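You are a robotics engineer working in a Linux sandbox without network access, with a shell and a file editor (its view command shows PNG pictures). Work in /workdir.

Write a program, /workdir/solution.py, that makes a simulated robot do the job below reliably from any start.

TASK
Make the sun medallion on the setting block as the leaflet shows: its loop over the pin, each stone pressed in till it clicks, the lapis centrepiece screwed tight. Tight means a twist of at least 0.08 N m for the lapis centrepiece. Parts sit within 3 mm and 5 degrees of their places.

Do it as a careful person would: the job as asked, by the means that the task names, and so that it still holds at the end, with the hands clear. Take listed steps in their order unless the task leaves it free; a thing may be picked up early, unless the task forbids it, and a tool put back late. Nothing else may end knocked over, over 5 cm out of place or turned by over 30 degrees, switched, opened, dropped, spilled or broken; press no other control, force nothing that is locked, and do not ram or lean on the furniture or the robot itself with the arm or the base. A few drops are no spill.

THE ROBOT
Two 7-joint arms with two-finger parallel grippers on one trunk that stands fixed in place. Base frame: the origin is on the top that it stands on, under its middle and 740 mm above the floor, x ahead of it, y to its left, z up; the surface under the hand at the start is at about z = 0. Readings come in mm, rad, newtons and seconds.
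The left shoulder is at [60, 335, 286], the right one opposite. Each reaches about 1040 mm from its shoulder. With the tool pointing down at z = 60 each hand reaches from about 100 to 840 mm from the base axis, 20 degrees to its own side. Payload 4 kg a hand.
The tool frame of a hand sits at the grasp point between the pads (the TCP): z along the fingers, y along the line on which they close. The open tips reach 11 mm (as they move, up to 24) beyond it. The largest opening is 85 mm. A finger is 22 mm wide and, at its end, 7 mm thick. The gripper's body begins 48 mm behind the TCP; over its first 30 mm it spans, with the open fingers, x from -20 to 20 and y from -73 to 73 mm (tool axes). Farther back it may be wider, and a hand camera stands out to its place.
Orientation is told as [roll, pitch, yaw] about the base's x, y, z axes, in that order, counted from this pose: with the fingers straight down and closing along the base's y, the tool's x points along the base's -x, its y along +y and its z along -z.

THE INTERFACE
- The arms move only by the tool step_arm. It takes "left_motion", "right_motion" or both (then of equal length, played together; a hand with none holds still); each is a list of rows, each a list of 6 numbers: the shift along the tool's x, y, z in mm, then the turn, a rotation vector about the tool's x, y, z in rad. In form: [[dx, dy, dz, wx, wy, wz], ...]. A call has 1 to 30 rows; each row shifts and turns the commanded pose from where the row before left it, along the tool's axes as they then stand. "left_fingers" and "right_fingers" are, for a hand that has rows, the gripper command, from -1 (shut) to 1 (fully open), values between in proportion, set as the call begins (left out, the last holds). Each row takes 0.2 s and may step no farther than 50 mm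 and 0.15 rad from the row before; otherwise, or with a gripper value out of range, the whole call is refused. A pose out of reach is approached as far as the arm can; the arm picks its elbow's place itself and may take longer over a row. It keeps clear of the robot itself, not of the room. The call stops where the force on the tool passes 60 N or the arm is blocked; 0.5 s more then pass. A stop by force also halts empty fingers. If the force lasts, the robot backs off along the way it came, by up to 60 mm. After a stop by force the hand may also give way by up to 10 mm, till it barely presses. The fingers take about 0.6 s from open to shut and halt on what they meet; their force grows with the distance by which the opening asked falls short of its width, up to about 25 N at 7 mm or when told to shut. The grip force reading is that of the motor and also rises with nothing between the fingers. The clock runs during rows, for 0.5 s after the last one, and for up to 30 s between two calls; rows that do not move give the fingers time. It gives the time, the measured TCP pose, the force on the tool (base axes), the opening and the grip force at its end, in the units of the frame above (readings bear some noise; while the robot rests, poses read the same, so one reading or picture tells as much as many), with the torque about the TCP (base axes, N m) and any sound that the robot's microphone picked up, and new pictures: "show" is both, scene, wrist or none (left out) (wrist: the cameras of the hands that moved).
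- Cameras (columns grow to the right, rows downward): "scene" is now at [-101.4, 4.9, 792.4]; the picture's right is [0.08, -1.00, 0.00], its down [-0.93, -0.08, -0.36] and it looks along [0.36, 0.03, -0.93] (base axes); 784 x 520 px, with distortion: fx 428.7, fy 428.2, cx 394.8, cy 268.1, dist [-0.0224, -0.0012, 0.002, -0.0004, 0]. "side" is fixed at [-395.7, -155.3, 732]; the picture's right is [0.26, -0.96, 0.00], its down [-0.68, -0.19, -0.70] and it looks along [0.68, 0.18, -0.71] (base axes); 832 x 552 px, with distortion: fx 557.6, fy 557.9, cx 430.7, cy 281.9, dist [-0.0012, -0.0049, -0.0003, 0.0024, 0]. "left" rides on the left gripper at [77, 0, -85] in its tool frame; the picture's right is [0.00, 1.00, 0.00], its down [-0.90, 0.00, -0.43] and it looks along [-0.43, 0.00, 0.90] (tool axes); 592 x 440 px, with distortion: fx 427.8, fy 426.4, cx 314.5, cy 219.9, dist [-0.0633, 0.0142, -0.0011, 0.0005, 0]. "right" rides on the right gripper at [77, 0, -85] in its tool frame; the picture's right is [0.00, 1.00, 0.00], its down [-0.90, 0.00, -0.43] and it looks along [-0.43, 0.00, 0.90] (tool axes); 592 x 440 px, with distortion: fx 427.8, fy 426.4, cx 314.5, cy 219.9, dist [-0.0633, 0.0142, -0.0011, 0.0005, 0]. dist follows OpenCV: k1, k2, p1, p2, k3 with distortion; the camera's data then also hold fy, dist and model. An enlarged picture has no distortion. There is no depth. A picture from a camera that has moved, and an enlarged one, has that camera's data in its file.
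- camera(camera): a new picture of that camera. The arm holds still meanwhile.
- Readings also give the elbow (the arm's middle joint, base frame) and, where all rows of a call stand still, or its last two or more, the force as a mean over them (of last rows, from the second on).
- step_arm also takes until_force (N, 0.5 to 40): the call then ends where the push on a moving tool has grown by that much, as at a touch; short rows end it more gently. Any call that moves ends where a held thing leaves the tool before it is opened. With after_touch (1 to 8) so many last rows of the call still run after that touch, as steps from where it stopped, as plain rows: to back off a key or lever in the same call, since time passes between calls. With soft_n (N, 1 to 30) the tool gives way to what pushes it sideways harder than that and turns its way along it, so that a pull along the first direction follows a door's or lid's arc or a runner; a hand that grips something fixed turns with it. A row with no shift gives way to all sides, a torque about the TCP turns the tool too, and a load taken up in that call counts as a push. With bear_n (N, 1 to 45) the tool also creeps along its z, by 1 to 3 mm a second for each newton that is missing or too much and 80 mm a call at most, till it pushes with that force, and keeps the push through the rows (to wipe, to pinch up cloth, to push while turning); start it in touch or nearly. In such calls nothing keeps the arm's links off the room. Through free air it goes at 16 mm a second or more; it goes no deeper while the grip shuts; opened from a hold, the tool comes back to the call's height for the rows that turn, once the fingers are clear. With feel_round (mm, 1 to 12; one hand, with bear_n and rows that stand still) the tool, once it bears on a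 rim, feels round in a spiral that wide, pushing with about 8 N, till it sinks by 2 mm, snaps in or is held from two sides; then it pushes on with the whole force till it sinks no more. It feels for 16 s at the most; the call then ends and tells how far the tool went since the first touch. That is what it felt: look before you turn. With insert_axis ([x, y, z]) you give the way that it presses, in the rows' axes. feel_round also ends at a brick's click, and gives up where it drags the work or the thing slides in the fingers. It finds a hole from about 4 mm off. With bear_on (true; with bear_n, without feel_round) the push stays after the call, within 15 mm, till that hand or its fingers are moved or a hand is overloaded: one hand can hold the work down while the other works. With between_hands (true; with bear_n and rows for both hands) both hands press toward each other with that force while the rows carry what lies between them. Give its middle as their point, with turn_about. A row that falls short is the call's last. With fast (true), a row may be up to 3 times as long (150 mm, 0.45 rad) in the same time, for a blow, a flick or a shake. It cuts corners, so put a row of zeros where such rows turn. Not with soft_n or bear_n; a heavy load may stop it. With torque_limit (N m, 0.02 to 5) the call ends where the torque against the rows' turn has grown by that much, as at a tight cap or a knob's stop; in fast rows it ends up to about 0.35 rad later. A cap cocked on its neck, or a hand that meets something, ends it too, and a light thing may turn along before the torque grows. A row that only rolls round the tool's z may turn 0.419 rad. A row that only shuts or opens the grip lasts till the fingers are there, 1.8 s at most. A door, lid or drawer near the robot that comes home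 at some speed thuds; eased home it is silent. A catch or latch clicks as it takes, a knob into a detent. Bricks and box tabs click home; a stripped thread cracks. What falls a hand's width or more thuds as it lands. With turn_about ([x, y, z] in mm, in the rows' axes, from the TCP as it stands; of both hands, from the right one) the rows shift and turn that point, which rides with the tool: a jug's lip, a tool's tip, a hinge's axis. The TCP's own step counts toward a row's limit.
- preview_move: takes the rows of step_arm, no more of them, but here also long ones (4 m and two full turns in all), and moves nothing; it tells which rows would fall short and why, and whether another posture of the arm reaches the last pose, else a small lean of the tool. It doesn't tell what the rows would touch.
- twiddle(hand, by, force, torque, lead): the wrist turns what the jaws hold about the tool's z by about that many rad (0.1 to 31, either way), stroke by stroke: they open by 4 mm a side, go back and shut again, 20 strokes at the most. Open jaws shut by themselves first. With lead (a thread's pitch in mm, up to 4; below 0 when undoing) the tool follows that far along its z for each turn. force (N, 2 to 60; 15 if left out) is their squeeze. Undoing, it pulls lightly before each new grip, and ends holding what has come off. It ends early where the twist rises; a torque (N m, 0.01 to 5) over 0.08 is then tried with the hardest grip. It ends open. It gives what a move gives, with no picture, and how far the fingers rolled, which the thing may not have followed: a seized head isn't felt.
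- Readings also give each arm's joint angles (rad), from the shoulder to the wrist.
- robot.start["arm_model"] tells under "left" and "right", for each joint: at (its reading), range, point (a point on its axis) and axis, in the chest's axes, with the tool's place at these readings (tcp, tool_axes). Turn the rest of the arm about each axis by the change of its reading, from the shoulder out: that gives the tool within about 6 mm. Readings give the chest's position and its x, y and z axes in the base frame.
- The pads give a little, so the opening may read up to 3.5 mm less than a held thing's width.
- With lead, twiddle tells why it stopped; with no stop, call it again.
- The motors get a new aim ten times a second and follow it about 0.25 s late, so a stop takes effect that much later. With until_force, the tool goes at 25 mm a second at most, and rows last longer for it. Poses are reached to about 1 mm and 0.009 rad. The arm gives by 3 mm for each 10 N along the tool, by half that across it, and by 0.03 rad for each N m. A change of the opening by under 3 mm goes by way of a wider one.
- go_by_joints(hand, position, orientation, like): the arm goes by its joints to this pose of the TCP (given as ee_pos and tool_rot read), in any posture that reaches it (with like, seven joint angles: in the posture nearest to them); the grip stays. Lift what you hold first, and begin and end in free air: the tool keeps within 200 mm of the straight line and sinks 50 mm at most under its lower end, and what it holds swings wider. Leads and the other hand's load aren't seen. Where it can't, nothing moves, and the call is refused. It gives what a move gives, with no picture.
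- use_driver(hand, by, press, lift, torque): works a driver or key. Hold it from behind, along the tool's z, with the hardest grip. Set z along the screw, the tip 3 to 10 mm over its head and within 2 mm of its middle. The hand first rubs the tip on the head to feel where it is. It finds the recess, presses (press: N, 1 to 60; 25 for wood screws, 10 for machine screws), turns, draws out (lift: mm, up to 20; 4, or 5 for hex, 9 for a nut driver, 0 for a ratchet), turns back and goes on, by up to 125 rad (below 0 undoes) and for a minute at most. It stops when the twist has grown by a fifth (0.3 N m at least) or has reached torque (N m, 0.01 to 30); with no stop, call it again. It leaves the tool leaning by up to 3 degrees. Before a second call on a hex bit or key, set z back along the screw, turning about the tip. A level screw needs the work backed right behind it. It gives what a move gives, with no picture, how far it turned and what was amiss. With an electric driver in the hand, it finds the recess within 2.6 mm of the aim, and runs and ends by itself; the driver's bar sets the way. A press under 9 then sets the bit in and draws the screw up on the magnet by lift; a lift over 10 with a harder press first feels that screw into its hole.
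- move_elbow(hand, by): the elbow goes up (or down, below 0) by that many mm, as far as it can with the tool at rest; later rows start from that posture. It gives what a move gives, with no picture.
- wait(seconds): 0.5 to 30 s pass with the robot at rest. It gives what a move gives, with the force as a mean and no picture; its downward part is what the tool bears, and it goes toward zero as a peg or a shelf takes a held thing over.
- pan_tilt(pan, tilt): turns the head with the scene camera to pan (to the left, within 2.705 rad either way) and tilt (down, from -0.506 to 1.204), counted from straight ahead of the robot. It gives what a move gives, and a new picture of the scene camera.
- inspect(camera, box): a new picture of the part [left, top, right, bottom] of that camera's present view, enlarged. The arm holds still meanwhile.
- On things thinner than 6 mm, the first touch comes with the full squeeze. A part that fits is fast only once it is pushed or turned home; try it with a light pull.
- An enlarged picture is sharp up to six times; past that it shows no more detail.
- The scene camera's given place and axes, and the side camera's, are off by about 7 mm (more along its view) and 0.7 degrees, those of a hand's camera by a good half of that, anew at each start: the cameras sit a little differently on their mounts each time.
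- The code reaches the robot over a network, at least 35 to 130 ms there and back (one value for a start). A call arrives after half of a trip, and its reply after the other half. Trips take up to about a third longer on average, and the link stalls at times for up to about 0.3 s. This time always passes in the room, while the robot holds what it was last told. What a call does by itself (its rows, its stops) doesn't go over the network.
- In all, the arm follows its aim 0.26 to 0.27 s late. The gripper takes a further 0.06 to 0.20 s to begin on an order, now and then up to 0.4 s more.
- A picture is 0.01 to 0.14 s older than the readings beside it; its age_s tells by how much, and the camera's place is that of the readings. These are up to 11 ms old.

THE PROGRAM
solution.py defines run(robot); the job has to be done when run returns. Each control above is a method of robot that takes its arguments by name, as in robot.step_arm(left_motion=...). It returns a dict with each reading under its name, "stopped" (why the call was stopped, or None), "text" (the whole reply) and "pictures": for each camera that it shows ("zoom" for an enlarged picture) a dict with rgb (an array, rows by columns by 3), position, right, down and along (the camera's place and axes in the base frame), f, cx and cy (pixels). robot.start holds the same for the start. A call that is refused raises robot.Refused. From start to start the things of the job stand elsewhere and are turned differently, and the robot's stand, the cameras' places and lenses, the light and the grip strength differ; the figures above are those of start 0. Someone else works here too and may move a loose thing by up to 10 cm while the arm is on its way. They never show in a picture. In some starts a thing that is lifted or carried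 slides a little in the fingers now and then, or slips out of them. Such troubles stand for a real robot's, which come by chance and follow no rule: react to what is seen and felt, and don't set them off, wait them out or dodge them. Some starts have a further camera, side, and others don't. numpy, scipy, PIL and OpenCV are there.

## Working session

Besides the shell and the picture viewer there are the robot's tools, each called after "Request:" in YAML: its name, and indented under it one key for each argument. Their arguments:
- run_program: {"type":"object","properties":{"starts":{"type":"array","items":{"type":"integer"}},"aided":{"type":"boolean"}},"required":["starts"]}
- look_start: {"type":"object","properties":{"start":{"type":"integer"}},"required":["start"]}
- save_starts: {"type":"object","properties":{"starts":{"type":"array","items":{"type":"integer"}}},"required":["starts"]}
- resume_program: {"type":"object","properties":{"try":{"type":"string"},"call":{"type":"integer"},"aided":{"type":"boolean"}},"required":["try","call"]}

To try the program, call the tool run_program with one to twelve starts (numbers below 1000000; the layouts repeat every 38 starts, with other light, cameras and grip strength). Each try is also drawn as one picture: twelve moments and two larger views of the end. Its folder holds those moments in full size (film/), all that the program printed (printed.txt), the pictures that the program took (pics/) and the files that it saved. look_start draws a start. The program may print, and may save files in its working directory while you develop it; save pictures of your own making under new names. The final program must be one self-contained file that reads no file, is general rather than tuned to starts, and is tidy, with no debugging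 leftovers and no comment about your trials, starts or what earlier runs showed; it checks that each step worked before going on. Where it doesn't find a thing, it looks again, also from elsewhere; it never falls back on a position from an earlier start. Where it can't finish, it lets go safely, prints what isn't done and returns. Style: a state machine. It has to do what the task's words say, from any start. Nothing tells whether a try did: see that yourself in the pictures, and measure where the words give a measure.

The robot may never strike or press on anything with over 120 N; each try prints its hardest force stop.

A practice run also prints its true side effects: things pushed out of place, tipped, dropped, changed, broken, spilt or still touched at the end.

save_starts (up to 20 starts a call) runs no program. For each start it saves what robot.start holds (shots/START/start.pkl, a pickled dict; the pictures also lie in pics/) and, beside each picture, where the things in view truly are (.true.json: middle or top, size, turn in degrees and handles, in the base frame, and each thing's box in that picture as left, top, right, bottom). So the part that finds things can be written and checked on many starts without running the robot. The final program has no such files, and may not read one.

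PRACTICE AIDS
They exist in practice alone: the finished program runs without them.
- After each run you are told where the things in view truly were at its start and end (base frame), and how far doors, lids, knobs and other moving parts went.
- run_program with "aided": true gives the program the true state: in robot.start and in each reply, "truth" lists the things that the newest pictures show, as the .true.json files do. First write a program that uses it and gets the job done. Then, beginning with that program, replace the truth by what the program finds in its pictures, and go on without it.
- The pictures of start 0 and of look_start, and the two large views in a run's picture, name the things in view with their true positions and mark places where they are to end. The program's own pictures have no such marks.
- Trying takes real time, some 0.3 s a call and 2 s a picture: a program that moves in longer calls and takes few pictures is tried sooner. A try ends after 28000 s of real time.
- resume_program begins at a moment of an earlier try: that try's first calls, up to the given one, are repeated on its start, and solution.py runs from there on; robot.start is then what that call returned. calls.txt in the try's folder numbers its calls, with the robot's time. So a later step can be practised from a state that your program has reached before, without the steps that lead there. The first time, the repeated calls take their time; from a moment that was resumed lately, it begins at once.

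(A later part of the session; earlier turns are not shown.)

```bash
cd /workdir/dev && cat p2_vision.py
```

```text
# ---------------------------------------------------------------------------- pictures

class View:
    """A picture with its camera, corrected by a mounting error (shift and turn in the camera's axes)."""

    def __init__(self, picture, mount=None):
        self.rgb = picture["rgb"]
        self.focal = np.array([picture["f"], picture.get("fy", picture["f"])])
        self.centre = np.array([picture["cx"], picture["cy"]])
        self.dist = picture.get("dist")
        self.given_origin = np.array(picture["position"], float)
        self.given_axes = Rotation.from_matrix(
            np.array([picture["right"], picture["down"], picture["along"]]).T).as_matrix()
        self.set_mount(np.zeros(6) if mount is None else mount)
        self.clear = np.full(self.rgb.shape[:2], 255, np.uint8)

    @cached_property
    def grey(self):
        return table_grey(self.rgb, self.clear > 0)

    def set_mount(self, mount):
        self.origin = self.given_origin + self.given_axes @ mount[:3]
        self.axes = self.given_axes @ rotation(mount[3:])

    def project(self, points):
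        local = (np.asarray(points, float) - self.origin) @ self.axes
        depth = np.maximum(local[..., 2], 1.0)
        x, y = np.clip(local[..., 0] / depth, -2.2, 2.2), np.clip(local[..., 1] / depth, -2.2, 2.2)
        if self.dist is not None:
            k1, k2, p1, p2, _ = self.dist
            r = np.minimum(x * x + y * y, 1.6)
            gain = 1 + k1 * r + k2 * r * r
            x, y = x * gain + 2 * p1 * x * y + p2 * (r + 2 * x * x), y * gain + p1 * (r + 2 * y * y) + 2 * p2 * x * y
        return np.stack([x, y], -1) * self.focal + self.centre

    def hide(self, corners):
        """Marks what lies behind a convex body as not seen."""
        if np.abs(self.project(corners) - self.centre).max() > self.focal[0]:
            corners = np.linspace(corners[:, None], corners, 12).reshape(-1, 3)
        corners = corners[(corners - self.origin) @ self.axes[:, 2] > 10]
        if len(corners) >= 3:
            cv2.fillConvexPoly(self.clear, cv2.convexHull(np.int32(np.round(self.project(corners)))), 0)

    def hide_balls(self, balls):
        """Marks what lies behind these balls as not seen."""
        ring = radial(np.arange(10) * np.pi / 5)
        for ball in balls:
            ray = ball[:3] - self.origin
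            if ray @ self.axes[:, 2] > ball[3]:
                across = np.linalg.svd(ray[None])[2][1:]
                self.hide(ball[:3] + ball[3] * ring[:, :2] @ across)

    def sees(self, pixels, border=2):
        height, width = self.clear.shape
        u, v = pixels[..., 0], pixels[..., 1]
        inside = (u >= border) & (v >= border) & (u < width - 1 - border) & (v < height - 1 - border)
        return inside & (self.clear[np.clip(v, 0, height - 1).astype(int), np.clip(u, 0, width - 1).astype(int)] > 0)

    def from_above(self, middle, half, z, step):
        """The plane at height z redrawn as a map: colours, where it is seen, and each cell's place."""
        offsets = np.arange(-half, half + step / 2, step)
        x, y = np.meshgrid(middle[0] + offsets, middle[1] + offsets)
        places = np.dstack([x, y, np.full_like(x, z)])
        pixels = self.project(places).astype(np.float32)
        cell = step * self.focal[0] / np.linalg.norm(at_height(middle, z) - self.origin)
        source = cv2.GaussianBlur(self.rgb, (0, 0), max(0.5, 0.4 * cell))
        colours = cv2.remap(source, pixels[..., 0], pixels[..., 1], cv2.INTER_LINEAR, borderMode=cv2.BORDER_REPLICATE)
        return colours, self.sees(pixels), places


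def sample(image, pixels):
    return map_coordinates(image, [pixels[..., 1], pixels[..., 0]], order=1, mode="nearest")


def tint(colours, grey):
    """Log ratios against a grey: red to green, blue to green, and brightness."""
    logs = np.log((np.asarray(colours, np.float32) + 10) / (np.asarray(grey, np.float32) + 10))
    return logs[..., 0] - logs[..., 1], logs[..., 2] - logs[..., 1], logs.mean(-1)


def has_hue(red, blue, hue, strength, spread=23):
    off = wrap(np.arctan2(blue, red) - np.radians(hue))
    return (np.abs(off) < np.radians(spread)) & (np.hypot(red, blue) > strength)


def table_grey(colours, seen=None):
    """The colour of the bare table: the median of the nearly neutral, middling bright pixels."""
    colours = (colours.reshape(-1, 3) if seen is None else colours[seen])[::5].astype(np.float32)
    red, blue, _ = tint(colours, [128, 133, 139])
    plain = (np.hypot(red, blue) < 0.14) & (colours[:, 1] > 75) & (colours[:, 1] < 200)
    return np.median(colours[plain], 0) if plain.sum() > 20 else np.array([135.0, 140.0, 146.0])


def ring_kernel(inner, outer, step):
    n = int(np.ceil(outer / step))
    r = np.hypot(*np.mgrid[-n:n + 1, -n:n + 1]) * step
    kernel = ((r >= inner) & (r <= outer)).astype(np.float32)
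    return kernel / kernel.sum()


def share(mask, inner, outer, step):
    """For each cell, how much of the ring round it lies in the mask."""
    return cv2.filter2D(mask.astype(np.float32), -1, ring_kernel(inner, outer, step), borderType=cv2.BORDER_CONSTANT)


# ---------------------------------------------------------------------------- finding things roughly

class Leaflet:
    """The standing card, by the middle of its foot and the level direction in which it leans away."""

    def __init__(self, foot, facing):
        self.foot, self.facing = at_height(foot, 0.0), facing
        self.back, self.side = radial(facing), radial(facing + np.pi / 2)

    def corners(self, margin=0.0):
        top = self.back * LEAFLET_RUN + UP * (LEAFLET_TOP + margin)
        return np.array([self.foot + s * (LEAFLET_HALF + margin) * self.side + p
                         for s in (-1, 1) for p in (-margin * self.back, top, LEAFLET_DEPTH * self.back)])


def find_leaflet(view):
    """Fits the card's bright face; None if nothing like it is in view."""
    grey = view.grey
    red, blue, bright = tint(cv2.GaussianBlur(view.rgb, (0, 0), 1.0), grey)
    paper = np.clip(bright / 0.25, 0, 1) * (np.hypot(red, blue) < 0.17)
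    seen = (view.clear > 0).astype(np.float32)
    slope = np.hypot(LEAFLET_RUN, LEAFLET_TOP)

    def border(inset):
        across, up = np.linspace(-1, 1, 16) * (LEAFLET_HALF - inset), np.linspace(inset, slope - inset, 10)
        return np.array([(a, u) for a in across for u in up[[0, -1]]] + [(a, u) for a in across[[0, -1]] for u in up])

    def score(poses, inset):
        back, side = radial(poses[:, 2])[:, None], radial(poses[:, 2] + np.pi / 2)[:, None]
        foot = np.c_[poses[:, :2], np.zeros(len(poses))][:, None]
        means = []
        for spots in (border(inset), border(-inset)):
            points = foot + side * spots[:, :1] + (back * LEAFLET_RUN + UP * LEAFLET_TOP) * spots[:, 1:] / slope
            pixels = view.project(points)
            weight = view.sees(pixels)
            means.append((sample(paper * seen, pixels) * weight).sum(1) / (weight.sum(1) + 8))
        return means[0] - means[1]

    best, value = np.array([420.0, 0.0, 0.0]), 0.0
    for span, swing, counts, inset in ((330, 1.2, (27, 27, 17), 22), (36, 0.16, (11, 11, 11), 10), (9, 0.04, (7, 7, 9), 5)):
        spreads = [np.linspace(-s, s, n) for s, n in zip((span, span, swing), counts)]
        poses = best + np.stack(np.meshgrid(*spreads), -1).reshape(-1, 3)
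        values = score(poses, inset)
        best, value = poses[values.argmax()], values.max()
    return Leaflet(best[:2], best[2]) if value > 0.3 else None


def find_block(view, middle, half):
    """The middle of the block's brown top, or None."""
    step = 3.0
    colours, seen, places = view.from_above(middle, half, BLOCK_TOP, step)
    red, blue, bright = tint(colours, table_grey(colours, seen))
    brown = (red - blue > 0.16) & (red - blue < 0.75) & (red > 0.07) & (bright < -0.2) & seen
    score = share(brown, 0, BLOCK_RADIUS - 3, step) - share(brown, BLOCK_RADIUS + 5, BLOCK_RADIUS + 25, step)
    best = np.unravel_index(score.argmax(), score.shape)
    return places[best] if score[best] > 0.5 else None


def plate_shape(x, y):
    """Whether points in the plate's own axes (x toward the loop) lie on it."""
    r, bearing = np.hypot(x, y), np.arctan2(y, x)
    ray = np.round(bearing / (np.pi / 8)).astype(int)
    along, across = r * np.cos(bearing - ray * np.pi / 8), np.abs(r * np.sin(bearing - ray * np.pi / 8))
    tip = np.where(ray % 2, SHORT_RAY[0], LONG_RAY[0])
    on_ray = (ray != 0) & (along < tip) & (across < 0.5 + 5.2 * (tip - along) / (tip - 47))
    loop = np.hypot(x - LOOP_AT, y)
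    on_loop = (loop > LOOP_INNER) & ((loop < LOOP_OUTER) | ((np.abs(y) < 2.7) & (x > 0) & (x < LOOP_AT)))
    return (r < PLATE_RADIUS) | on_ray | on_loop


def brass_mask(colours, grey):
    red, blue, bright = tint(colours, grey)
    glare = (colours.min(-1) > 235) | ((colours[..., 1] > 235) & (blue < -0.12))
    return has_hue(red, blue, BRASS_HUE, 0.33) | glare


def find_plate(view, middle, half, z=0.0):
    """The plate's middle, the bearing of its loop and how clearly that stands out; None if it isn't seen."""
    step = 2.0
    colours, seen, places = view.from_above(middle, half + 90, z + PLATE_EDGE, step)
    grey = view.grey
    brass = brass_mask(colours, grey) & seen
    tinted = brass & (colours.min(-1) <= 235)
    score = (share(brass, 0, 48, step) - 3 * share(seen & ~brass, 0, 46, step) * 0.5
             - 2 * share(brass, 72, 84, step) - (share(tinted, 0, 60, step) < 0.1))
    score[np.abs(places[..., :2] - middle[:2]).max(-1) > half] = -9
    best = np.unravel_index(score.argmax(), score.shape)
    if score[best] < 0.2:
        return None

    # The rays and the loop settle the turn, and with it the middle.
    centre, step = places[best], 0.5
    colours, seen, places = view.from_above(centre, 84, z + PLATE_EDGE, step)
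    vote = cv2.GaussianBlur(np.where(seen, brass_mask(colours, grey) - 0.5, 0).astype(np.float32), (0, 0), 1.0)
    radii, bearings = np.arange(50.0, 71.0)[:, None], np.arange(360) * np.pi / 180
    x, y = radii * np.cos(bearings), radii * np.sin(bearings)
    template = np.fft.rfft(plate_shape(x, y) - 0.5).conj()
    shifts = np.stack(np.meshgrid(*[np.arange(-9, 9.1, 1.5)] * 2), -1).reshape(-1, 2)
    matches = np.array([np.fft.irfft(np.fft.rfft(sample(vote, (np.dstack([x, y]) + s + 84) / step)) * template).sum(0)
                        for s in shifts]) / (x.size / 4)
    shift, degree = np.unravel_index(matches.argmax(), matches.shape)
    rival = matches[shift][np.abs(wrap(bearings - bearings[degree])) > 0.25].max()
    return at_height(centre[:2] + shifts[shift], z), wrap(bearings[degree]), matches.max() - rival


def find_gems(view, middle, half, step):
    """The gems that lie on the grey table, as (kind, place); the kind is None where only an outline shows."""
    colours, seen, places = view.from_above(middle, half, 9.0, step)
    grey = table_grey(colours, seen)
    red, blue, bright = tint(colours, grey)
    plain = seen & (np.hypot(red, blue) < 0.09) & (bright > -0.75)
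    filled = np.where(plain[..., None], colours, np.uint8(grey))
    small = cv2.resize(filled, None, fx=step / 3, fy=step / 3, interpolation=cv2.INTER_AREA)
    ground = cv2.resize(cv2.medianBlur(small, 15), colours.shape[1::-1])
    red, blue, bright = tint(colours, ground)
    slope = np.hypot(*np.gradient(np.log(np.float32(colours) + 25), step, axis=(0, 1))).max(2)
    sharp = (slope > 0.045) & seen
    edged = cv2.morphologyEx(np.uint8(sharp), cv2.MORPH_CLOSE, np.uint8(ring_kernel(0, 5, step) > 0))
    masks = {kind: has_hue(red, blue, hue, 0.3) & (bright > -1.3) for kind, hue in HUES.items()}
    masks["howlite"] = (bright > 0.16) & (np.hypot(red, blue) < 0.2)
    masks[None] = cv2.morphologyEx(np.uint8(binary_fill_holes(edged)), cv2.MORPH_OPEN, np.uint8(ring_kernel(0, 4, step) > 0)) > 0
    found = []
    for kind, mask in masks.items():
        radius = 13.0 if kind in ("lapis", None) else 8.0
        mask = cv2.morphologyEx(np.uint8(mask & seen), cv2.MORPH_CLOSE, np.uint8(ring_kernel(0, 2.5, step) > 0))
        count, labels, stats, _ = cv2.connectedComponentsWithStats(mask)
        for label in range(1, count):
            area = stats[label, cv2.CC_STAT_AREA] * step ** 2 / (np.pi * radius ** 2)
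            if not 0.35 < area < 2.6 or stats[label, 2:4].max() * step > 4 * radius:
                continue
            place = places[labels == label].mean(0)
            away = level_distance(places, place)
            around = (away > radius + 8) & (away < radius + 18)
            bare = plain & around & ((bright < 0.12) | (kind != "howlite"))
            if (bare.sum() > 0.3 * around.sum() and bare.sum() > 0.5 * (seen & around).sum()
                    and bare.sum() > 0.85 * (plain & around).sum() and sharp[away < radius + 3].mean() > 0.08
                    and all(level_distance(place, other) > 13 for _, other in found)):
                found.append((kind, at_height(place, 0.0)))
    return found
```

```bash
cd /workdir && cat ed.py mk.py tr.sh; cat dev/p1_head.py
```

```text
class F:
    def __init__(s,n):
        import glob
        s.f=glob.glob(f'/workdir/dev/{n}*.py')[0];s.p=open(s.f).read()
    def sub(s,a,b):
        assert s.p.count(a)==1,(s.p.count(a),a);s.p=s.p.replace(a,b);return s
    def cut(s,a,b,new):
        i=s.p.index(a);j=s.p.index(b,i);s.p=s.p[:i]+new+s.p[j:];return s
    def __enter__(s): return s
    def __exit__(s,e,*a):
        if e is None: open(s.f,'w').write(s.p)
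import glob,sys
def source(): return ''.join(open(f).read() for f in sorted(glob.glob('/workdir/dev/p[0-9]_*.py')))
open('/workdir/sol.py','w').write(source())
if __name__=='__main__':
    a=sys.argv[1]
    if a=='final': s=source().rstrip()+'\n'
    elif a=='dev': s=source()+open('/workdir/dev/hook.py').read()+open('/workdir/dev/spy.py').read()+'\nrun=harness(run)\n'
    elif a[0]=='x': s=source()+open('/workdir/dev/hook.py').read()+open('/workdir/dev/spy.py').read()+open(f'/workdir/dev/{a}.py').read()+'\nrun=harness(run)\n'
    else: s=source()+open('/workdir/dev/hook.py').read()+open(f'/workdir/dev/{a}.py').read()+'\nrun=harness(run)\n'
    if a[0] in 'dx' and len(sys.argv)>2: s=s.replace('RESUME=None',f'RESUME=({sys.argv[2]!r},{sys.argv[3]},{(sys.argv[4:] or ["find"])[0]!r})')
    compile(s,'solution.py','exec');open('/workdir/solution.py','w').write(s)
#!/bin/bash
# tr.sh RUN [from-call] [to-call]
r=${1%%:*};s=${1##*:}; [ "$r" = "$1" ] && s="*"; f=$(ls -d /workdir/runs/$(printf %03d $r)_start$s)
awk -v a=${2:-0} -v b=${3:-99999} '{n=substr($1,2)+0; if(n>=a&&n<=b) print}' $f/trace.txt | sed -E "s/T\[[^]]*\] //; s/\{'(left|right)_fingers': (-?[0-9.]{1,4})[0-9]*\}/fing \2/; s/ +/ /g" | cut -c1-${W:-250}
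"""Assembles the sun medallion: plate on the setting block, eight stones, lapis centrepiece.

Lengths are in mm and angles in rad, in the robot's base frame unless said otherwise.
"""
from functools import cached_property

import cv2
import numpy as np
from scipy.ndimage import binary_fill_holes, map_coordinates
from scipy.optimize import least_squares
from scipy.sparse.csgraph import dijkstra
from scipy.spatial.transform import Rotation

# ---------------------------------------------------------------------------- the parts

BLOCK_TOP, BLOCK_RADIUS, BLOCK_UNDERSIDE = 46.0, 71.1, 28.0
PEDESTAL_RADIUS, FOOT_HALF, FOOT_TOP = 53.0, 60.0, 7.5
PIN_TOP = BLOCK_TOP + 8.4
PINS = ((62.0, 0.0), (52.5, np.radians(101.25)), (52.5, np.radians(-101.25)))  # radius, bearing; loop pin first

PLATE_RADIUS, PLATE_REACH, PLATE_EDGE = 49.5, 69.5, 2.6
LONG_RAY, SHORT_RAY = (68.45, 5.6, 0.5), (61.45, 5.7, 0.5)  # tip radius, half widths at r = 47 and at the tip
LOOP_AT, LOOP_OUTER, LOOP_INNER = 62.0, 7.3, 4.1
SEAT_CIRCLE, SEAT_FLOOR, SEAT_RIM = 36.4, 3.0, 7.3
HUB_TOP, STUD_TOP, THREAD_START = 13.0, 20.0, 18.5

# A gem's profile as (radius, height); the fourth point is where its colour begins above the metal base.
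STONE_PROFILE = np.array([(7.3, 0), (8, 1), (8, 4.6), (7.75, 4.6), (7.75, 11.2), (7.2, 12.6), (5.9, 13.6), (3.5, 14.6), (0, 15)])
LAPIS_PROFILE = np.array([(13.6, 0), (13.9, 1), (13.9, 9.6), (13, 9.6), (13, 14), (12, 16.2), (9.8, 17.9), (5.8, 19.4), (0, 20)])

TIGHT_TORQUE = 0.15  # N m; at least 0.08 is asked for

# The leaflet's steps in their order: the stone, and its seat's bearing from the loop in degrees.
SEATS = (("carnelian", 22.5), ("carnelian", -22.5), ("howlite", 67.5), ("howlite", -67.5),
         ("turquoise", 112.5), ("turquoise", -112.5), ("amethyst", 157.5), ("amethyst", -157.5))

# Direction of each gem's tint against grey, as the angle of (log red/green, log blue/green) in degrees.
HUES = {"carnelian": -12, "amethyst": 58, "lapis": 106, "turquoise": 179}
BRASS_HUE = -75

LEAFLET_HALF, LEAFLET_RUN, LEAFLET_TOP, LEAFLET_DEPTH = 210.0, 134.0, 265.0, 193.0

# ---------------------------------------------------------------------------- the robot

TOOL_DOWN = np.diag([-1.0, 1.0, -1.0])
UP = np.array([0.0, 0.0, 1.0])
FULL_GAP = 85.0
CAMERA_AT = np.array([77.0, 0.0, -85.0])  # a hand's camera in its tool frame, and its right, down and along
CAMERA_AXES = np.array([[0.0, 1.0, 0.0], [-0.902, 0.0, -0.432], [-0.432, 0.0, 0.902]]).T


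# ---------------------------------------------------------------------------- geometry

def turn(angle):
    """Rotation about the vertical."""
    c, s = np.cos(angle), np.sin(angle)
    return np.array([[c, -s, 0.0], [s, c, 0.0], [0.0, 0.0, 1.0]])


def rotation(vector):
    return Rotation.from_rotvec(vector).as_matrix()


def wrap(angle):
    return (angle + np.pi) % (2 * np.pi) - np.pi


def radial(angle):
    """Level unit vectors at the given bearings."""
    angle = np.asarray(angle, float)
    return np.stack([np.cos(angle), np.sin(angle), np.zeros_like(angle)], -1)


def unit(vector):
    return vector / (np.linalg.norm(vector) + 1e-12)


def at_height(point, z):
    return np.array([point[0], point[1], z], float)


def level_distance(a, b):
    return np.linalg.norm((np.asarray(a)[..., :2] - np.asarray(b)[..., :2]), axis=-1)


def tool_axes(yaw, lean=0.0):
    """Axes of a tool that points down, turned by yaw and leant about the line on which it closes."""
    return turn(yaw) @ rotation([0.0, lean, 0.0]) @ TOOL_DOWN


def tip_reach(gap):
    """How far the fingertips stand beyond the TCP at this opening."""
    return float(np.interp(gap, [0, 17, 29, 51, 70, 85], [23.7, 24.1, 23.6, 20.8, 16.2, 10.8]))


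def chain(start, end, radius, count):
    """Balls (x, y, z, radius) along a line."""
    return np.c_[np.linspace(start, end, count), np.full(count, float(radius))]
```

```bash
cd /workdir/dev && cat p3_fit.py p4_body.py
```

```text
# ---------------------------------------------------------------------------- measuring things closely

def match_edges(view, contrast, points, tangents, outward, reach, floor):
    """Looks across a body's outline, up to reach mm, for where the contrast image falls off.

    Gives which points found an edge and, for those, the edge's pixel and its outward normal.
    """
    pixels = view.project(points)
    along = view.project(points + 0.2 * tangents) - pixels
    normals = along[:, ::-1] * [1, -1] / (np.linalg.norm(along, axis=1, keepdims=True) + 1e-9)
    normals *= np.sign(((view.project(points + 0.2 * outward) - pixels) * normals).sum(1))[:, None]
    width = max(3.0, reach * view.focal[0] / np.linalg.norm(points.mean(0) - view.origin))
    offsets = np.arange(-width - 2, width + 2.01, 0.5)
    fall = -np.gradient(sample(contrast, pixels[:, None] + normals[:, None] * offsets[:, None]), axis=1) * 2
    peak = fall[:, 4:-4].argmax(1) + 4
    height = fall[np.arange(len(fall)), peak]
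    weights = np.clip(fall - 0.5 * height[:, None], 0, None) * (np.abs(offsets - offsets[peak, None]) < 2.6)
    edges = pixels + normals * ((weights * offsets).sum(1) / (weights.sum(1) + 1e-9))[:, None]
    found = (height > floor) & view.sees(pixels, 4) & view.sees(edges, 4)
    return found, edges[found], normals[found]


def edge_gaps(view, points, match):
    """How far, in pixels, the outline's points lie outside the edges that they were matched with."""
    found, edges, normals = match
    return ((view.project(points[found]) - edges) * normals).sum(1)


def settle(residuals, guess):
    return least_squares(residuals, guess, loss="soft_l1", f_scale=0.5, x_scale="jac", max_nfev=25).x


def plate_outline():
    """Points on the plate's rim in its own axes, and their outward normals."""
    points, normals = [], []
    for ray in range(1, 16):
        tip, foot, end = SHORT_RAY if ray % 2 else LONG_RAY
        axes = turn(ray * np.pi / 8)
        for s in (-1, 1):
            normal = np.array([foot - end, s * (tip - 47), 0])
            for part in np.linspace(0.3, 0.8, 4 if ray % 2 else 7):
                points.append(axes @ [47 + (tip - 47) * part, s * (foot + (end - foot) * part), 0])
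                normals.append(axes @ normal / np.linalg.norm(normal))
    between = radial([(ray + 0.5) * np.pi / 8 + nudge for ray in range(16) for nudge in (-0.03, 0, 0.03)])
    outer = radial(np.linspace(-2.3, 2.3, 16))
    return (np.r_[points, PLATE_RADIUS * between, [LOOP_AT, 0, 0] + LOOP_OUTER * outer] + PLATE_EDGE * UP,
            np.r_[normals, between, outer])


PLATE_RIM, PLATE_NORMALS = plate_outline()


def brass_contrast(view):
    rgb = view.rgb.astype(np.float32)
    return cv2.GaussianBlur(rgb[..., 1] - rgb[..., 2] + 1.5 * np.clip(rgb.mean(2) - 205, 0, None), (0, 0), 0.8)


def fit_plate(view, place, axes, free, reaches=(3.0, 1.5, 0.8, 0.6)):
    """Fits the plate's pose, lying flat or, if free, in all six ways.

    Gives place, axes and the part of the outline in view that fits.
    """
    contrast = brass_contrast(view)
    moves = np.eye(6) if free else np.eye(6)[[0, 1, 5]]

    def pose(x):
        change = x[:-1] @ moves
        return place + change[:3], rotation(change[3:]) @ axes

    for reach in reaches:
        rim, outward = place + PLATE_RIM @ axes.T, PLATE_NORMALS @ axes.T
        match = match_edges(view, contrast, rim, np.cross(axes[:, 2], outward), outward, reach, 2.5)
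        if match[0].sum() < 40:
            return place, axes, 0.0

        def residuals(x):
            moved, turned = pose(x)
            return np.r_[edge_gaps(view, moved + PLATE_RIM @ turned.T, match) + x[-1], x[-1]]

        x = settle(residuals, np.zeros(len(moves) + 1))
        gaps = residuals(x)[:-1]
        place, axes = pose(x)
    pixel = np.linalg.norm(place - view.origin) / view.focal[0]
    return place, axes, (np.abs(gaps) * pixel < 0.35).sum() / max(view.sees(view.project(rim), 4).sum(), 60)


def fit_mount(views, centre):
    """A hand camera's mounting error and the block's middle, from several views of the block's rim.

    Gives mount, middle and the smallest part of the rim that fits in any of the views.
    """
    contrasts = [cv2.GaussianBlur(view.rgb[..., 0].astype(np.float32) - view.rgb[..., 2], (0, 0), 1.0) for view in views]
    ring = radial(np.arange(144) * np.pi / 72)
    # On the side toward the camera the block's flank blurs the rim.
    arcs = [ring[ring @ (view.origin - centre) < BLOCK_RADIUS - 8] for view in views]
    spread = np.array([4, 4, 4, 0.007, 0.007, 0.007])

    def rims(x):
        for view in views:
            view.set_mount(x[:6])
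        return [at_height(x[6:8], BLOCK_TOP) + BLOCK_RADIUS * arc for arc in arcs]

    def gaps(x):
        return [edge_gaps(view, rim, match) + x[8] for view, rim, match in zip(views, rims(x), matches)]

    x = np.r_[np.zeros(6), centre[:2], 0.0]
    for reach in (12, 5, 2, 1, 1):
        matches = [match_edges(view, contrast, rim, np.cross(UP, arc), arc, reach, 1.0)
                   for view, contrast, rim, arc in zip(views, contrasts, rims(x), arcs)]
        x = settle(lambda x: np.concatenate(gaps(x) + [x[:6] / spread, 3 * x[8:]]), x)
    fits = [(np.abs(gap) < 1.5).sum() / len(arc) for gap, arc in zip(gaps(x), arcs)]
    return x[:6], at_height(x[6:8], BLOCK_TOP), min(fits)


def find_pins(views, centre):
    """The bearing of the block's loop pin, from the pins' bright tips, and how clearly it stands out."""
    step, half = 0.25, 70.0
    spots = []
    for view in views:
        colours, seen, _ = view.from_above(centre, half, PIN_TOP, step)
        light = np.log(colours[..., 2].astype(np.float32) + 20)
        lump = cv2.morphologyEx(light, cv2.MORPH_TOPHAT, np.uint8(ring_kernel(0, 3.0, step) > 0))
        spots.append(cv2.GaussianBlur(lump, (0, 0), 0.7 / step) * seen)
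    spots = np.mean(np.sqrt(spots), 0) ** 2
    bearings = np.arange(1440) * np.pi / 720
    score = sum(np.sqrt(sample(spots, (radius * radial(bearings + offset)[:, :2] + half) / step)) for radius, offset in PINS)
    best = bearings[score.argmax()]
    rival = score[np.abs(wrap(bearings - best)) > 0.15].max()
    weights = np.clip(score - 0.9 * score.max(), 0, None) * (np.abs(wrap(bearings - best)) < 0.05)
    return wrap(best + (weights * wrap(bearings - best)).sum() / weights.sum()), score.max() / rival


def gem_profile(kind):
    """A gem's profile as (radius, height over its middle)."""
    profile = LAPIS_PROFILE if kind == "lapis" else STONE_PROFILE
    return profile - [0, profile[-1, 1] / 2]


def rest_height(kind, axis):
    """How high a gem's middle is over what it lies on, when its axis points this way."""
    return (gem_profile(kind) @ [np.hypot(*axis[:2]), -axis[2]]).max()


class GemShape:
    """What a view shows of a gem in a given pose: its edges, and spots on its stone and on its metal base."""

    def __init__(self, view, kind, middle, axis):
        profile, eye = gem_profile(kind), unit(view.origin - middle)
        toward = unit(eye - axis * (eye @ axis))

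        def ring(radius, height, angles):
            return height * axis + radius * radial(angles)[:, :2] @ [toward, np.cross(axis, toward)]

        circle = np.arange(36) * np.pi / 18
        hull = cv2.convexHull(np.float32(view.project(middle + np.concatenate([ring(*point, circle) for point in profile]))))
        hull = np.r_[hull[:, 0], hull[:1, 0]]
        length = np.r_[0, np.cumsum(np.linalg.norm(np.diff(hull, axis=0), axis=1))]
        marks = np.linspace(0, length[-1], 64, endpoint=False)
        curves = [np.c_[np.interp(marks, length, hull[:, 0]), np.interp(marks, length, hull[:, 1])],
                  view.project(middle + ring(*profile[3], np.linspace(-1, 1, 20)))]
        if eye @ axis < -0.2:
            curves.append(view.project(middle + ring(*profile[0], np.linspace(-1.2, 1.2, 20))))
        along = np.concatenate([np.gradient(curve, axis=0) for curve in curves])
        self.edges, self.normals = np.concatenate(curves), along[:, ::-1] * [1, -1] / np.linalg.norm(along, axis=1)[:, None]

        self.spots, self.areas = [], []   # the areas of the metal count negative
        faces = np.r_[[[0, profile[0, 1]]], profile]
        for index, (low, high) in enumerate(zip(faces, faces[1:])):
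            (radius, height), (wider, higher) = (low + high) / 2, high - low
            facing = ring(higher, -wider, circle[::2]) @ eye
            shown = facing > 0.2 * np.hypot(wider, higher)
            self.spots.append(view.project(middle + ring(radius, height, circle[::2])[shown]))
            self.areas.append(facing[shown] * radius * (1 if index > 3 else -1))
        self.spots, self.areas = np.concatenate(self.spots), np.concatenate(self.areas)
        self.areas /= np.abs(self.areas).sum()


class GemFinder:
    """Rates poses of a gem by the edges and colours in one view."""

    def __init__(self, view, near, blur):
        self.view = view
        pixel = np.linalg.norm(near - view.origin) / view.focal[0]
        sigma = max(1.0, blur / pixel)
        smooth = cv2.GaussianBlur(view.rgb.astype(np.float32), (0, 0), sigma)
        logs = np.log(smooth + 25) * sigma * (view.clear > 0)[..., None]
        seen = cv2.erode(view.clear, np.ones((5, 5), np.uint8))[..., None] > 0
        self.slopes = [np.float32(np.gradient(logs, axis=axis) * seen) for axis in (1, 0)]
        red, blue, _ = tint(smooth, view.grey)
        self.tints = {kind: np.float32(has_hue(red, blue, hue, 0.24) & seen[..., 0]) for kind, hue in HUES.items()}
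        self.tinted = sum(self.tints.values())

    @staticmethod
    def read(image, pixels):
        pixels = np.float32(pixels)
        return cv2.remap(image, pixels[..., 0], pixels[..., 1], cv2.INTER_LINEAR)

    def rate(self, kind, middle, axis, shifts):
        """How well the picture fits the gem at each of these shifts from its middle."""
        shape = GemShape(self.view, kind, middle, axis)
        moves = (self.view.project(middle + shifts) - self.view.project(middle))[:, None]
        right, down = [self.read(slope, shape.edges + moves) for slope in self.slopes]
        x, y = np.float32(shape.normals.T[..., None])
        across, along = [np.sqrt((part * part).sum(-1)) for part in (right * x + down * y, down * x - right * y)]
        edges = (across - along) / (across + along + 0.03)
        return (edges - 0.2).sum(1) / 84 + 0.2 + 0.4 * self.read(self.tinted, shape.spots + moves) @ shape.areas

    def shares(self, kind, middle, axis):
        """How much of the gem's outline is covered by its stone, and by each kind's colour there."""
        shape = GemShape(self.view, kind, middle, axis)
        areas = np.clip(shape.areas, 0, None)
        return np.array([areas.sum()] + [self.read(mask, shape.spots[None])[0] @ areas for mask in self.tints.values()])


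def grid(spans, step, ways):
    """Shifts along these directions, by up to the spans."""
    return np.stack(np.meshgrid(*[np.arange(-(s // step), s // step + 1) * step for s in spans]), -1).reshape(-1, len(spans)) @ ways


def fit_gem(view, kind, middle, spans, ways=np.eye(3)[:2], axis=UP):
    """Slides a gem along these directions, by up to the spans, to where it fits a view best; gives its middle and the fit."""
    for reach, step in ((spans, 0.4), ((0.45, 0.45), 0.08)):
        shifts = grid(reach, step, ways)
        scores = GemFinder(view, middle, step / 2 + 0.05).rate(kind, middle, axis, shifts)
        middle = middle + shifts[scores.argmax()]
    return middle, scores.max()


def tilted(tilt, bearings):
    return np.sin(tilt) * radial(bearings) + np.cos(tilt) * UP


# The ways in which a gem can lie on the table: upright, on its side, on the slope of its crown or upside down.
RESTING = np.r_[[UP], tilted(np.pi / 2, np.arange(30) * np.pi / 15), tilted(2.3, np.arange(20) * np.pi / 10), [-UP]]
LEANING = np.concatenate([tilted(tilt, np.arange(n) * 2 * np.pi / n) for tilt, n in ((0.35, 8), (0.7, 14), (1.15, 20), (1.95, 20), (2.75, 8))])


def pose_gem(views, kind, near, on_table):
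    """Finds how a gem of this size lies near a point: on the table, or else at any height and tilt.

    Gives its middle, its axis, the fit and the kind that its colour tells. In doubt it is taken to stand upright.
    """
    def best(axis, middle, spans, step):
        middle = at_height(middle, rest_height(kind, axis)) if on_table else middle
        shifts = grid(spans, step, np.eye(3)[:len(spans)])
        scores = np.mean([finder.rate(kind, middle, axis, shifts) for finder in finders], 0)
        return scores.max() + 0.06 * (axis[2] > 0.99), middle + shifts[scores.argmax()], axis

    finders = [GemFinder(view, near, 0.45) for view in views]
    axes, spans = (RESTING, (8, 8)) if on_table else (np.r_[RESTING, LEANING], (5, 5, 5))
    poses = sorted((best(axis, near, spans, 0.8 if on_table else 1.1) for axis in axes), key=lambda pose: -pose[0])
    finders = [GemFinder(view, near, 0.18) for view in views]
    nudges = (0.0, -0.07, 0.07)
    score, middle, axis = max((best(turn(nudge) @ axis, middle, (0.9,) * len(spans), 0.29) for _, middle, axis in poses[:6]
                               for nudge in nudges), key=lambda pose: pose[0])
    stone, *tints = np.sum([finder.shares(kind, middle, axis) for finder in finders], 0)
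    return middle, axis, score, list(HUES)[np.argmax(tints)] if max(tints) > 0.25 * stone else "howlite"


def kind_at(view, point, radius):
    """The kind of gem whose colour the picture shows round a point, if any."""
    spots = point + np.concatenate([r * radial(np.arange(12) * np.pi / 6) for r in np.linspace(0.2, 1, 5) * radius])
    pixels = view.project(spots)
    columns, rows = np.int32(pixels[view.sees(pixels)]).T
    if len(rows) < 20:
        return None
    red, blue, _ = tint(view.rgb[rows, columns], view.grey)
    shares = {kind: has_hue(red, blue, hue, 0.3).mean() for kind, hue in HUES.items()}
    shares["howlite"] = (np.hypot(red, blue) < 0.25).mean()
    kind = max(shares, key=shares.get)
    return kind if shares[kind] > 0.5 else None


# ---------------------------------------------------------------------------- the robot's body

class Arm:
    """Kinematics of one arm, on batches of joint angles."""

    UPPER, FORE, WRIST, SIDESTEP = 420.8, 314.4, 309.5, 24.6

    def __init__(self, start, name):
        model, chest = start["arm_model"][name], np.array(start["chest position"])
        self.side = 1 if name == "left" else -1
        self.at = np.array(model["at"])
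        self.low, self.high = np.array(model["range"]).T
        self.points = np.array(model["point"]) + chest
        self.lines = np.array(model["axis"]) / np.linalg.norm(model["axis"], axis=1)[:, None]
        self.tcp = np.array(model["tcp"]) + chest
        self.axes = Rotation.from_matrix(np.array(model["tool_axes"]).T).as_matrix()
        self.shoulder = at_height(self.points[0], self.points[1, 2])

    def forward(self, joints):
        """TCP, tool axes, and each joint's point and axis."""
        joints = np.atleast_2d(joints)
        turned, moved, points, lines = np.tile(np.eye(3), (len(joints), 1, 1)), np.zeros((len(joints), 3)), [], []
        for point, line, angle in zip(self.points, self.lines, (joints - self.at).T):
            points.append(turned @ point + moved)
            lines.append(turned @ line)
            cross = np.cross(np.eye(3), line)
            angle = angle[:, None, None]
            turned = turned @ (np.eye(3) + np.sin(angle) * cross + (1 - np.cos(angle)) * (cross @ cross))
            moved = points[-1] - turned @ point
        return turned @ self.tcp + moved, turned @ self.axes, np.stack(points, 1), np.stack(lines, 1)

    def follow(self, joints, places, axes):
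        """The postures nearest to these that reach the poses, and whether they do."""
        joints = np.array(joints, float, ndmin=2)
        for _ in range(10):
            tcp, now, points, lines = self.forward(joints)
            error = np.c_[(places - tcp) / 300, Rotation.from_matrix(axes @ now.transpose(0, 2, 1)).as_rotvec()]
            if np.abs(error).max() < 5e-4:
                break
            rates = np.concatenate([np.cross(lines, tcp[:, None] - points) / 300, lines], 2)
            step = (rates @ np.linalg.solve(rates.transpose(0, 2, 1) @ rates + 1e-3 * np.eye(6), error[..., None]))[..., 0]
            joints += step * np.minimum(1, 0.4 / (np.abs(step).max(1, keepdims=True) + 1e-9))
        return joints, np.linalg.norm(error, axis=1) < 5e-3

    def reach(self, places, axes):
        """Postures for these poses with the elbow up, over the line from the shoulder to the wrist."""
        places, axes = np.atleast_2d(places), np.reshape(axes, (-1, 3, 3))
        wrist = places - self.WRIST * axes[:, :, 2] - self.shoulder
        out, span = np.hypot(wrist[:, 0], wrist[:, 1]) + 1e-6, np.clip(np.linalg.norm(wrist, axis=1), 200, 730)
        heading = np.arctan2(wrist[:, 1], wrist[:, 0]) - self.side * np.arcsin(np.minimum(self.SIDESTEP / out, 1))
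        upper, fore = self.UPPER, self.FORE
        joints = np.zeros((len(places), 7))
        joints[:, 0] = -self.side * heading
        joints[:, 1] = np.arctan2(out, wrist[:, 2]) - np.arccos((upper ** 2 + span ** 2 - fore ** 2) / (2 * upper * span))
        joints[:, 3] = np.arccos((span ** 2 - upper ** 2 - fore ** 2) / (2 * upper * fore))
        pitch = np.arctan2((axes[:, :, 2] * radial(heading)).sum(1), axes[:, 2, 2]) % (2 * np.pi)
        joints[:, 5] = pitch - joints[:, 1] - joints[:, 3]
        _, now, _, lines = self.forward(joints)
        joints[:, 6] = np.arctan2((np.cross(now[:, :, 0], axes[:, :, 0]) * lines[:, 6]).sum(1),
                                  (now[:, :, 0] * axes[:, :, 0]).sum(1))
        joints, reached = self.follow(joints, places, axes)
        joints[:, 6] = wrap(joints[:, 6])
        return joints, reached

    def slack(self, joints):
        """How far each posture stays from the nearest joint limit."""
        return np.minimum(joints - self.low, self.high - joints).min(-1)

    def link_balls(self, points):
        """Balls that cover the upper arm, forearm and wrist, for each posture's joint points."""
        balls = [(points[:, 1] + (points[:, 3] - points[:, 1]) * s, 58) for s in np.linspace(0.2, 0.8, 5)]
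        balls += [(points[:, 3], 70)]
        balls += [(points[:, 3] + (points[:, 5] - points[:, 3]) * s, 46) for s in np.linspace(0.2, 0.85, 5)]
        balls += [(points[:, 5], 56)]
        return np.stack([np.c_[place, np.full(len(place), radius)] for place, radius in balls], 1)

    def column_balls(self):
        return np.r_[chain(at_height(self.shoulder, 15), at_height(self.shoulder, 240), 52, 8), [[*self.shoulder, 72]]]


def hand_balls(gap):
    """Balls that cover the hand in its tool frame; the fingertips come first."""
    tip, half = tip_reach(gap), gap / 2
    balls = [(x, s * (half + 3.5), tip - z, 4.5) for z in (4.5, 13) for s in (-1, 1) for x in (-7, 0, 7)]
    balls += [(x, s * (half + 8), tip - 26, 9) for s in (-1, 1) for x in (-4, 4)]
    balls += [(x, s * (half + 12), tip - 43, 13) for s in (-1, 1) for x in (-4, 4)]
    balls += [(x, s * (32 + 0.27 * gap), z, 18) for s in (-1, 1) for x in (-4, 4) for z in (-42, -66)]
    balls += [(0, s * 20, -72, 24) for s in (-1, 1)]
    balls += [(0, 0, z, 41) for z in (-105, -135, -170, -205, -240, -270)]
    balls += [(81, 0, -95, 22), (62, 0, -120, 18)] + [(55, y, -150, 21) for y in (-30, 0, 30)]
    return np.array(balls, float)


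def finger_hulls(gap, margin):
    """Convex bodies round the fingers, in the tool frame, as far as the hand's camera sees them."""
    tip, half = tip_reach(gap), gap / 2
    hulls = []
    for s in (-1, 1):
        pad = [(x * (11 + margin), s * y, z) for x in (-1, 1) for y, z in
               ((half - margin, tip + margin), (half + 8 + margin, tip + margin), (half + 16 + margin, tip - 8),
                (half - margin, tip - 45), (half + 20 + margin, tip - 45))]
        link = [(x * (18 + margin), s * y, z) for x in (-1, 1) for y, z in
                ((half - margin, tip - 36), (half + 28 + margin, tip - 30), (10, -60), (78, -60))]
        hulls += [np.array(pad, float), np.array(link, float)]
    return hulls


MAST_BALLS = np.r_[[(*radial(a)[:2] * 28, 20, 24) for a in np.arange(8) * np.pi / 4], [(0, 0, 65, 34)],
                   [(x, y, 106, 16) for x in (-98, -78, -55, -30, 30, 55) for y in (-13, 13)],
                   chain([0, 0, 115], [-160, 0, 740], 18, 30), [(-150, 0, 790, 85)]]


def placed(balls, places, axes):
    """Balls of a tool frame in the base frame, for each pose."""
    centres = places[:, None] + balls[:, :3] @ axes.transpose(0, 2, 1)
    return np.concatenate([centres, np.broadcast_to(balls[:, 3:], (*centres.shape[:2], 1))], 2)


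def arm_balls(arm, joints, gap):
    """Balls that cover a whole arm in one posture."""
    tcp, axes, points, _ = arm.forward(joints)
    return np.r_[arm.column_balls(), arm.link_balls(points)[0], placed(hand_balls(gap), tcp, axes)[0]]
```

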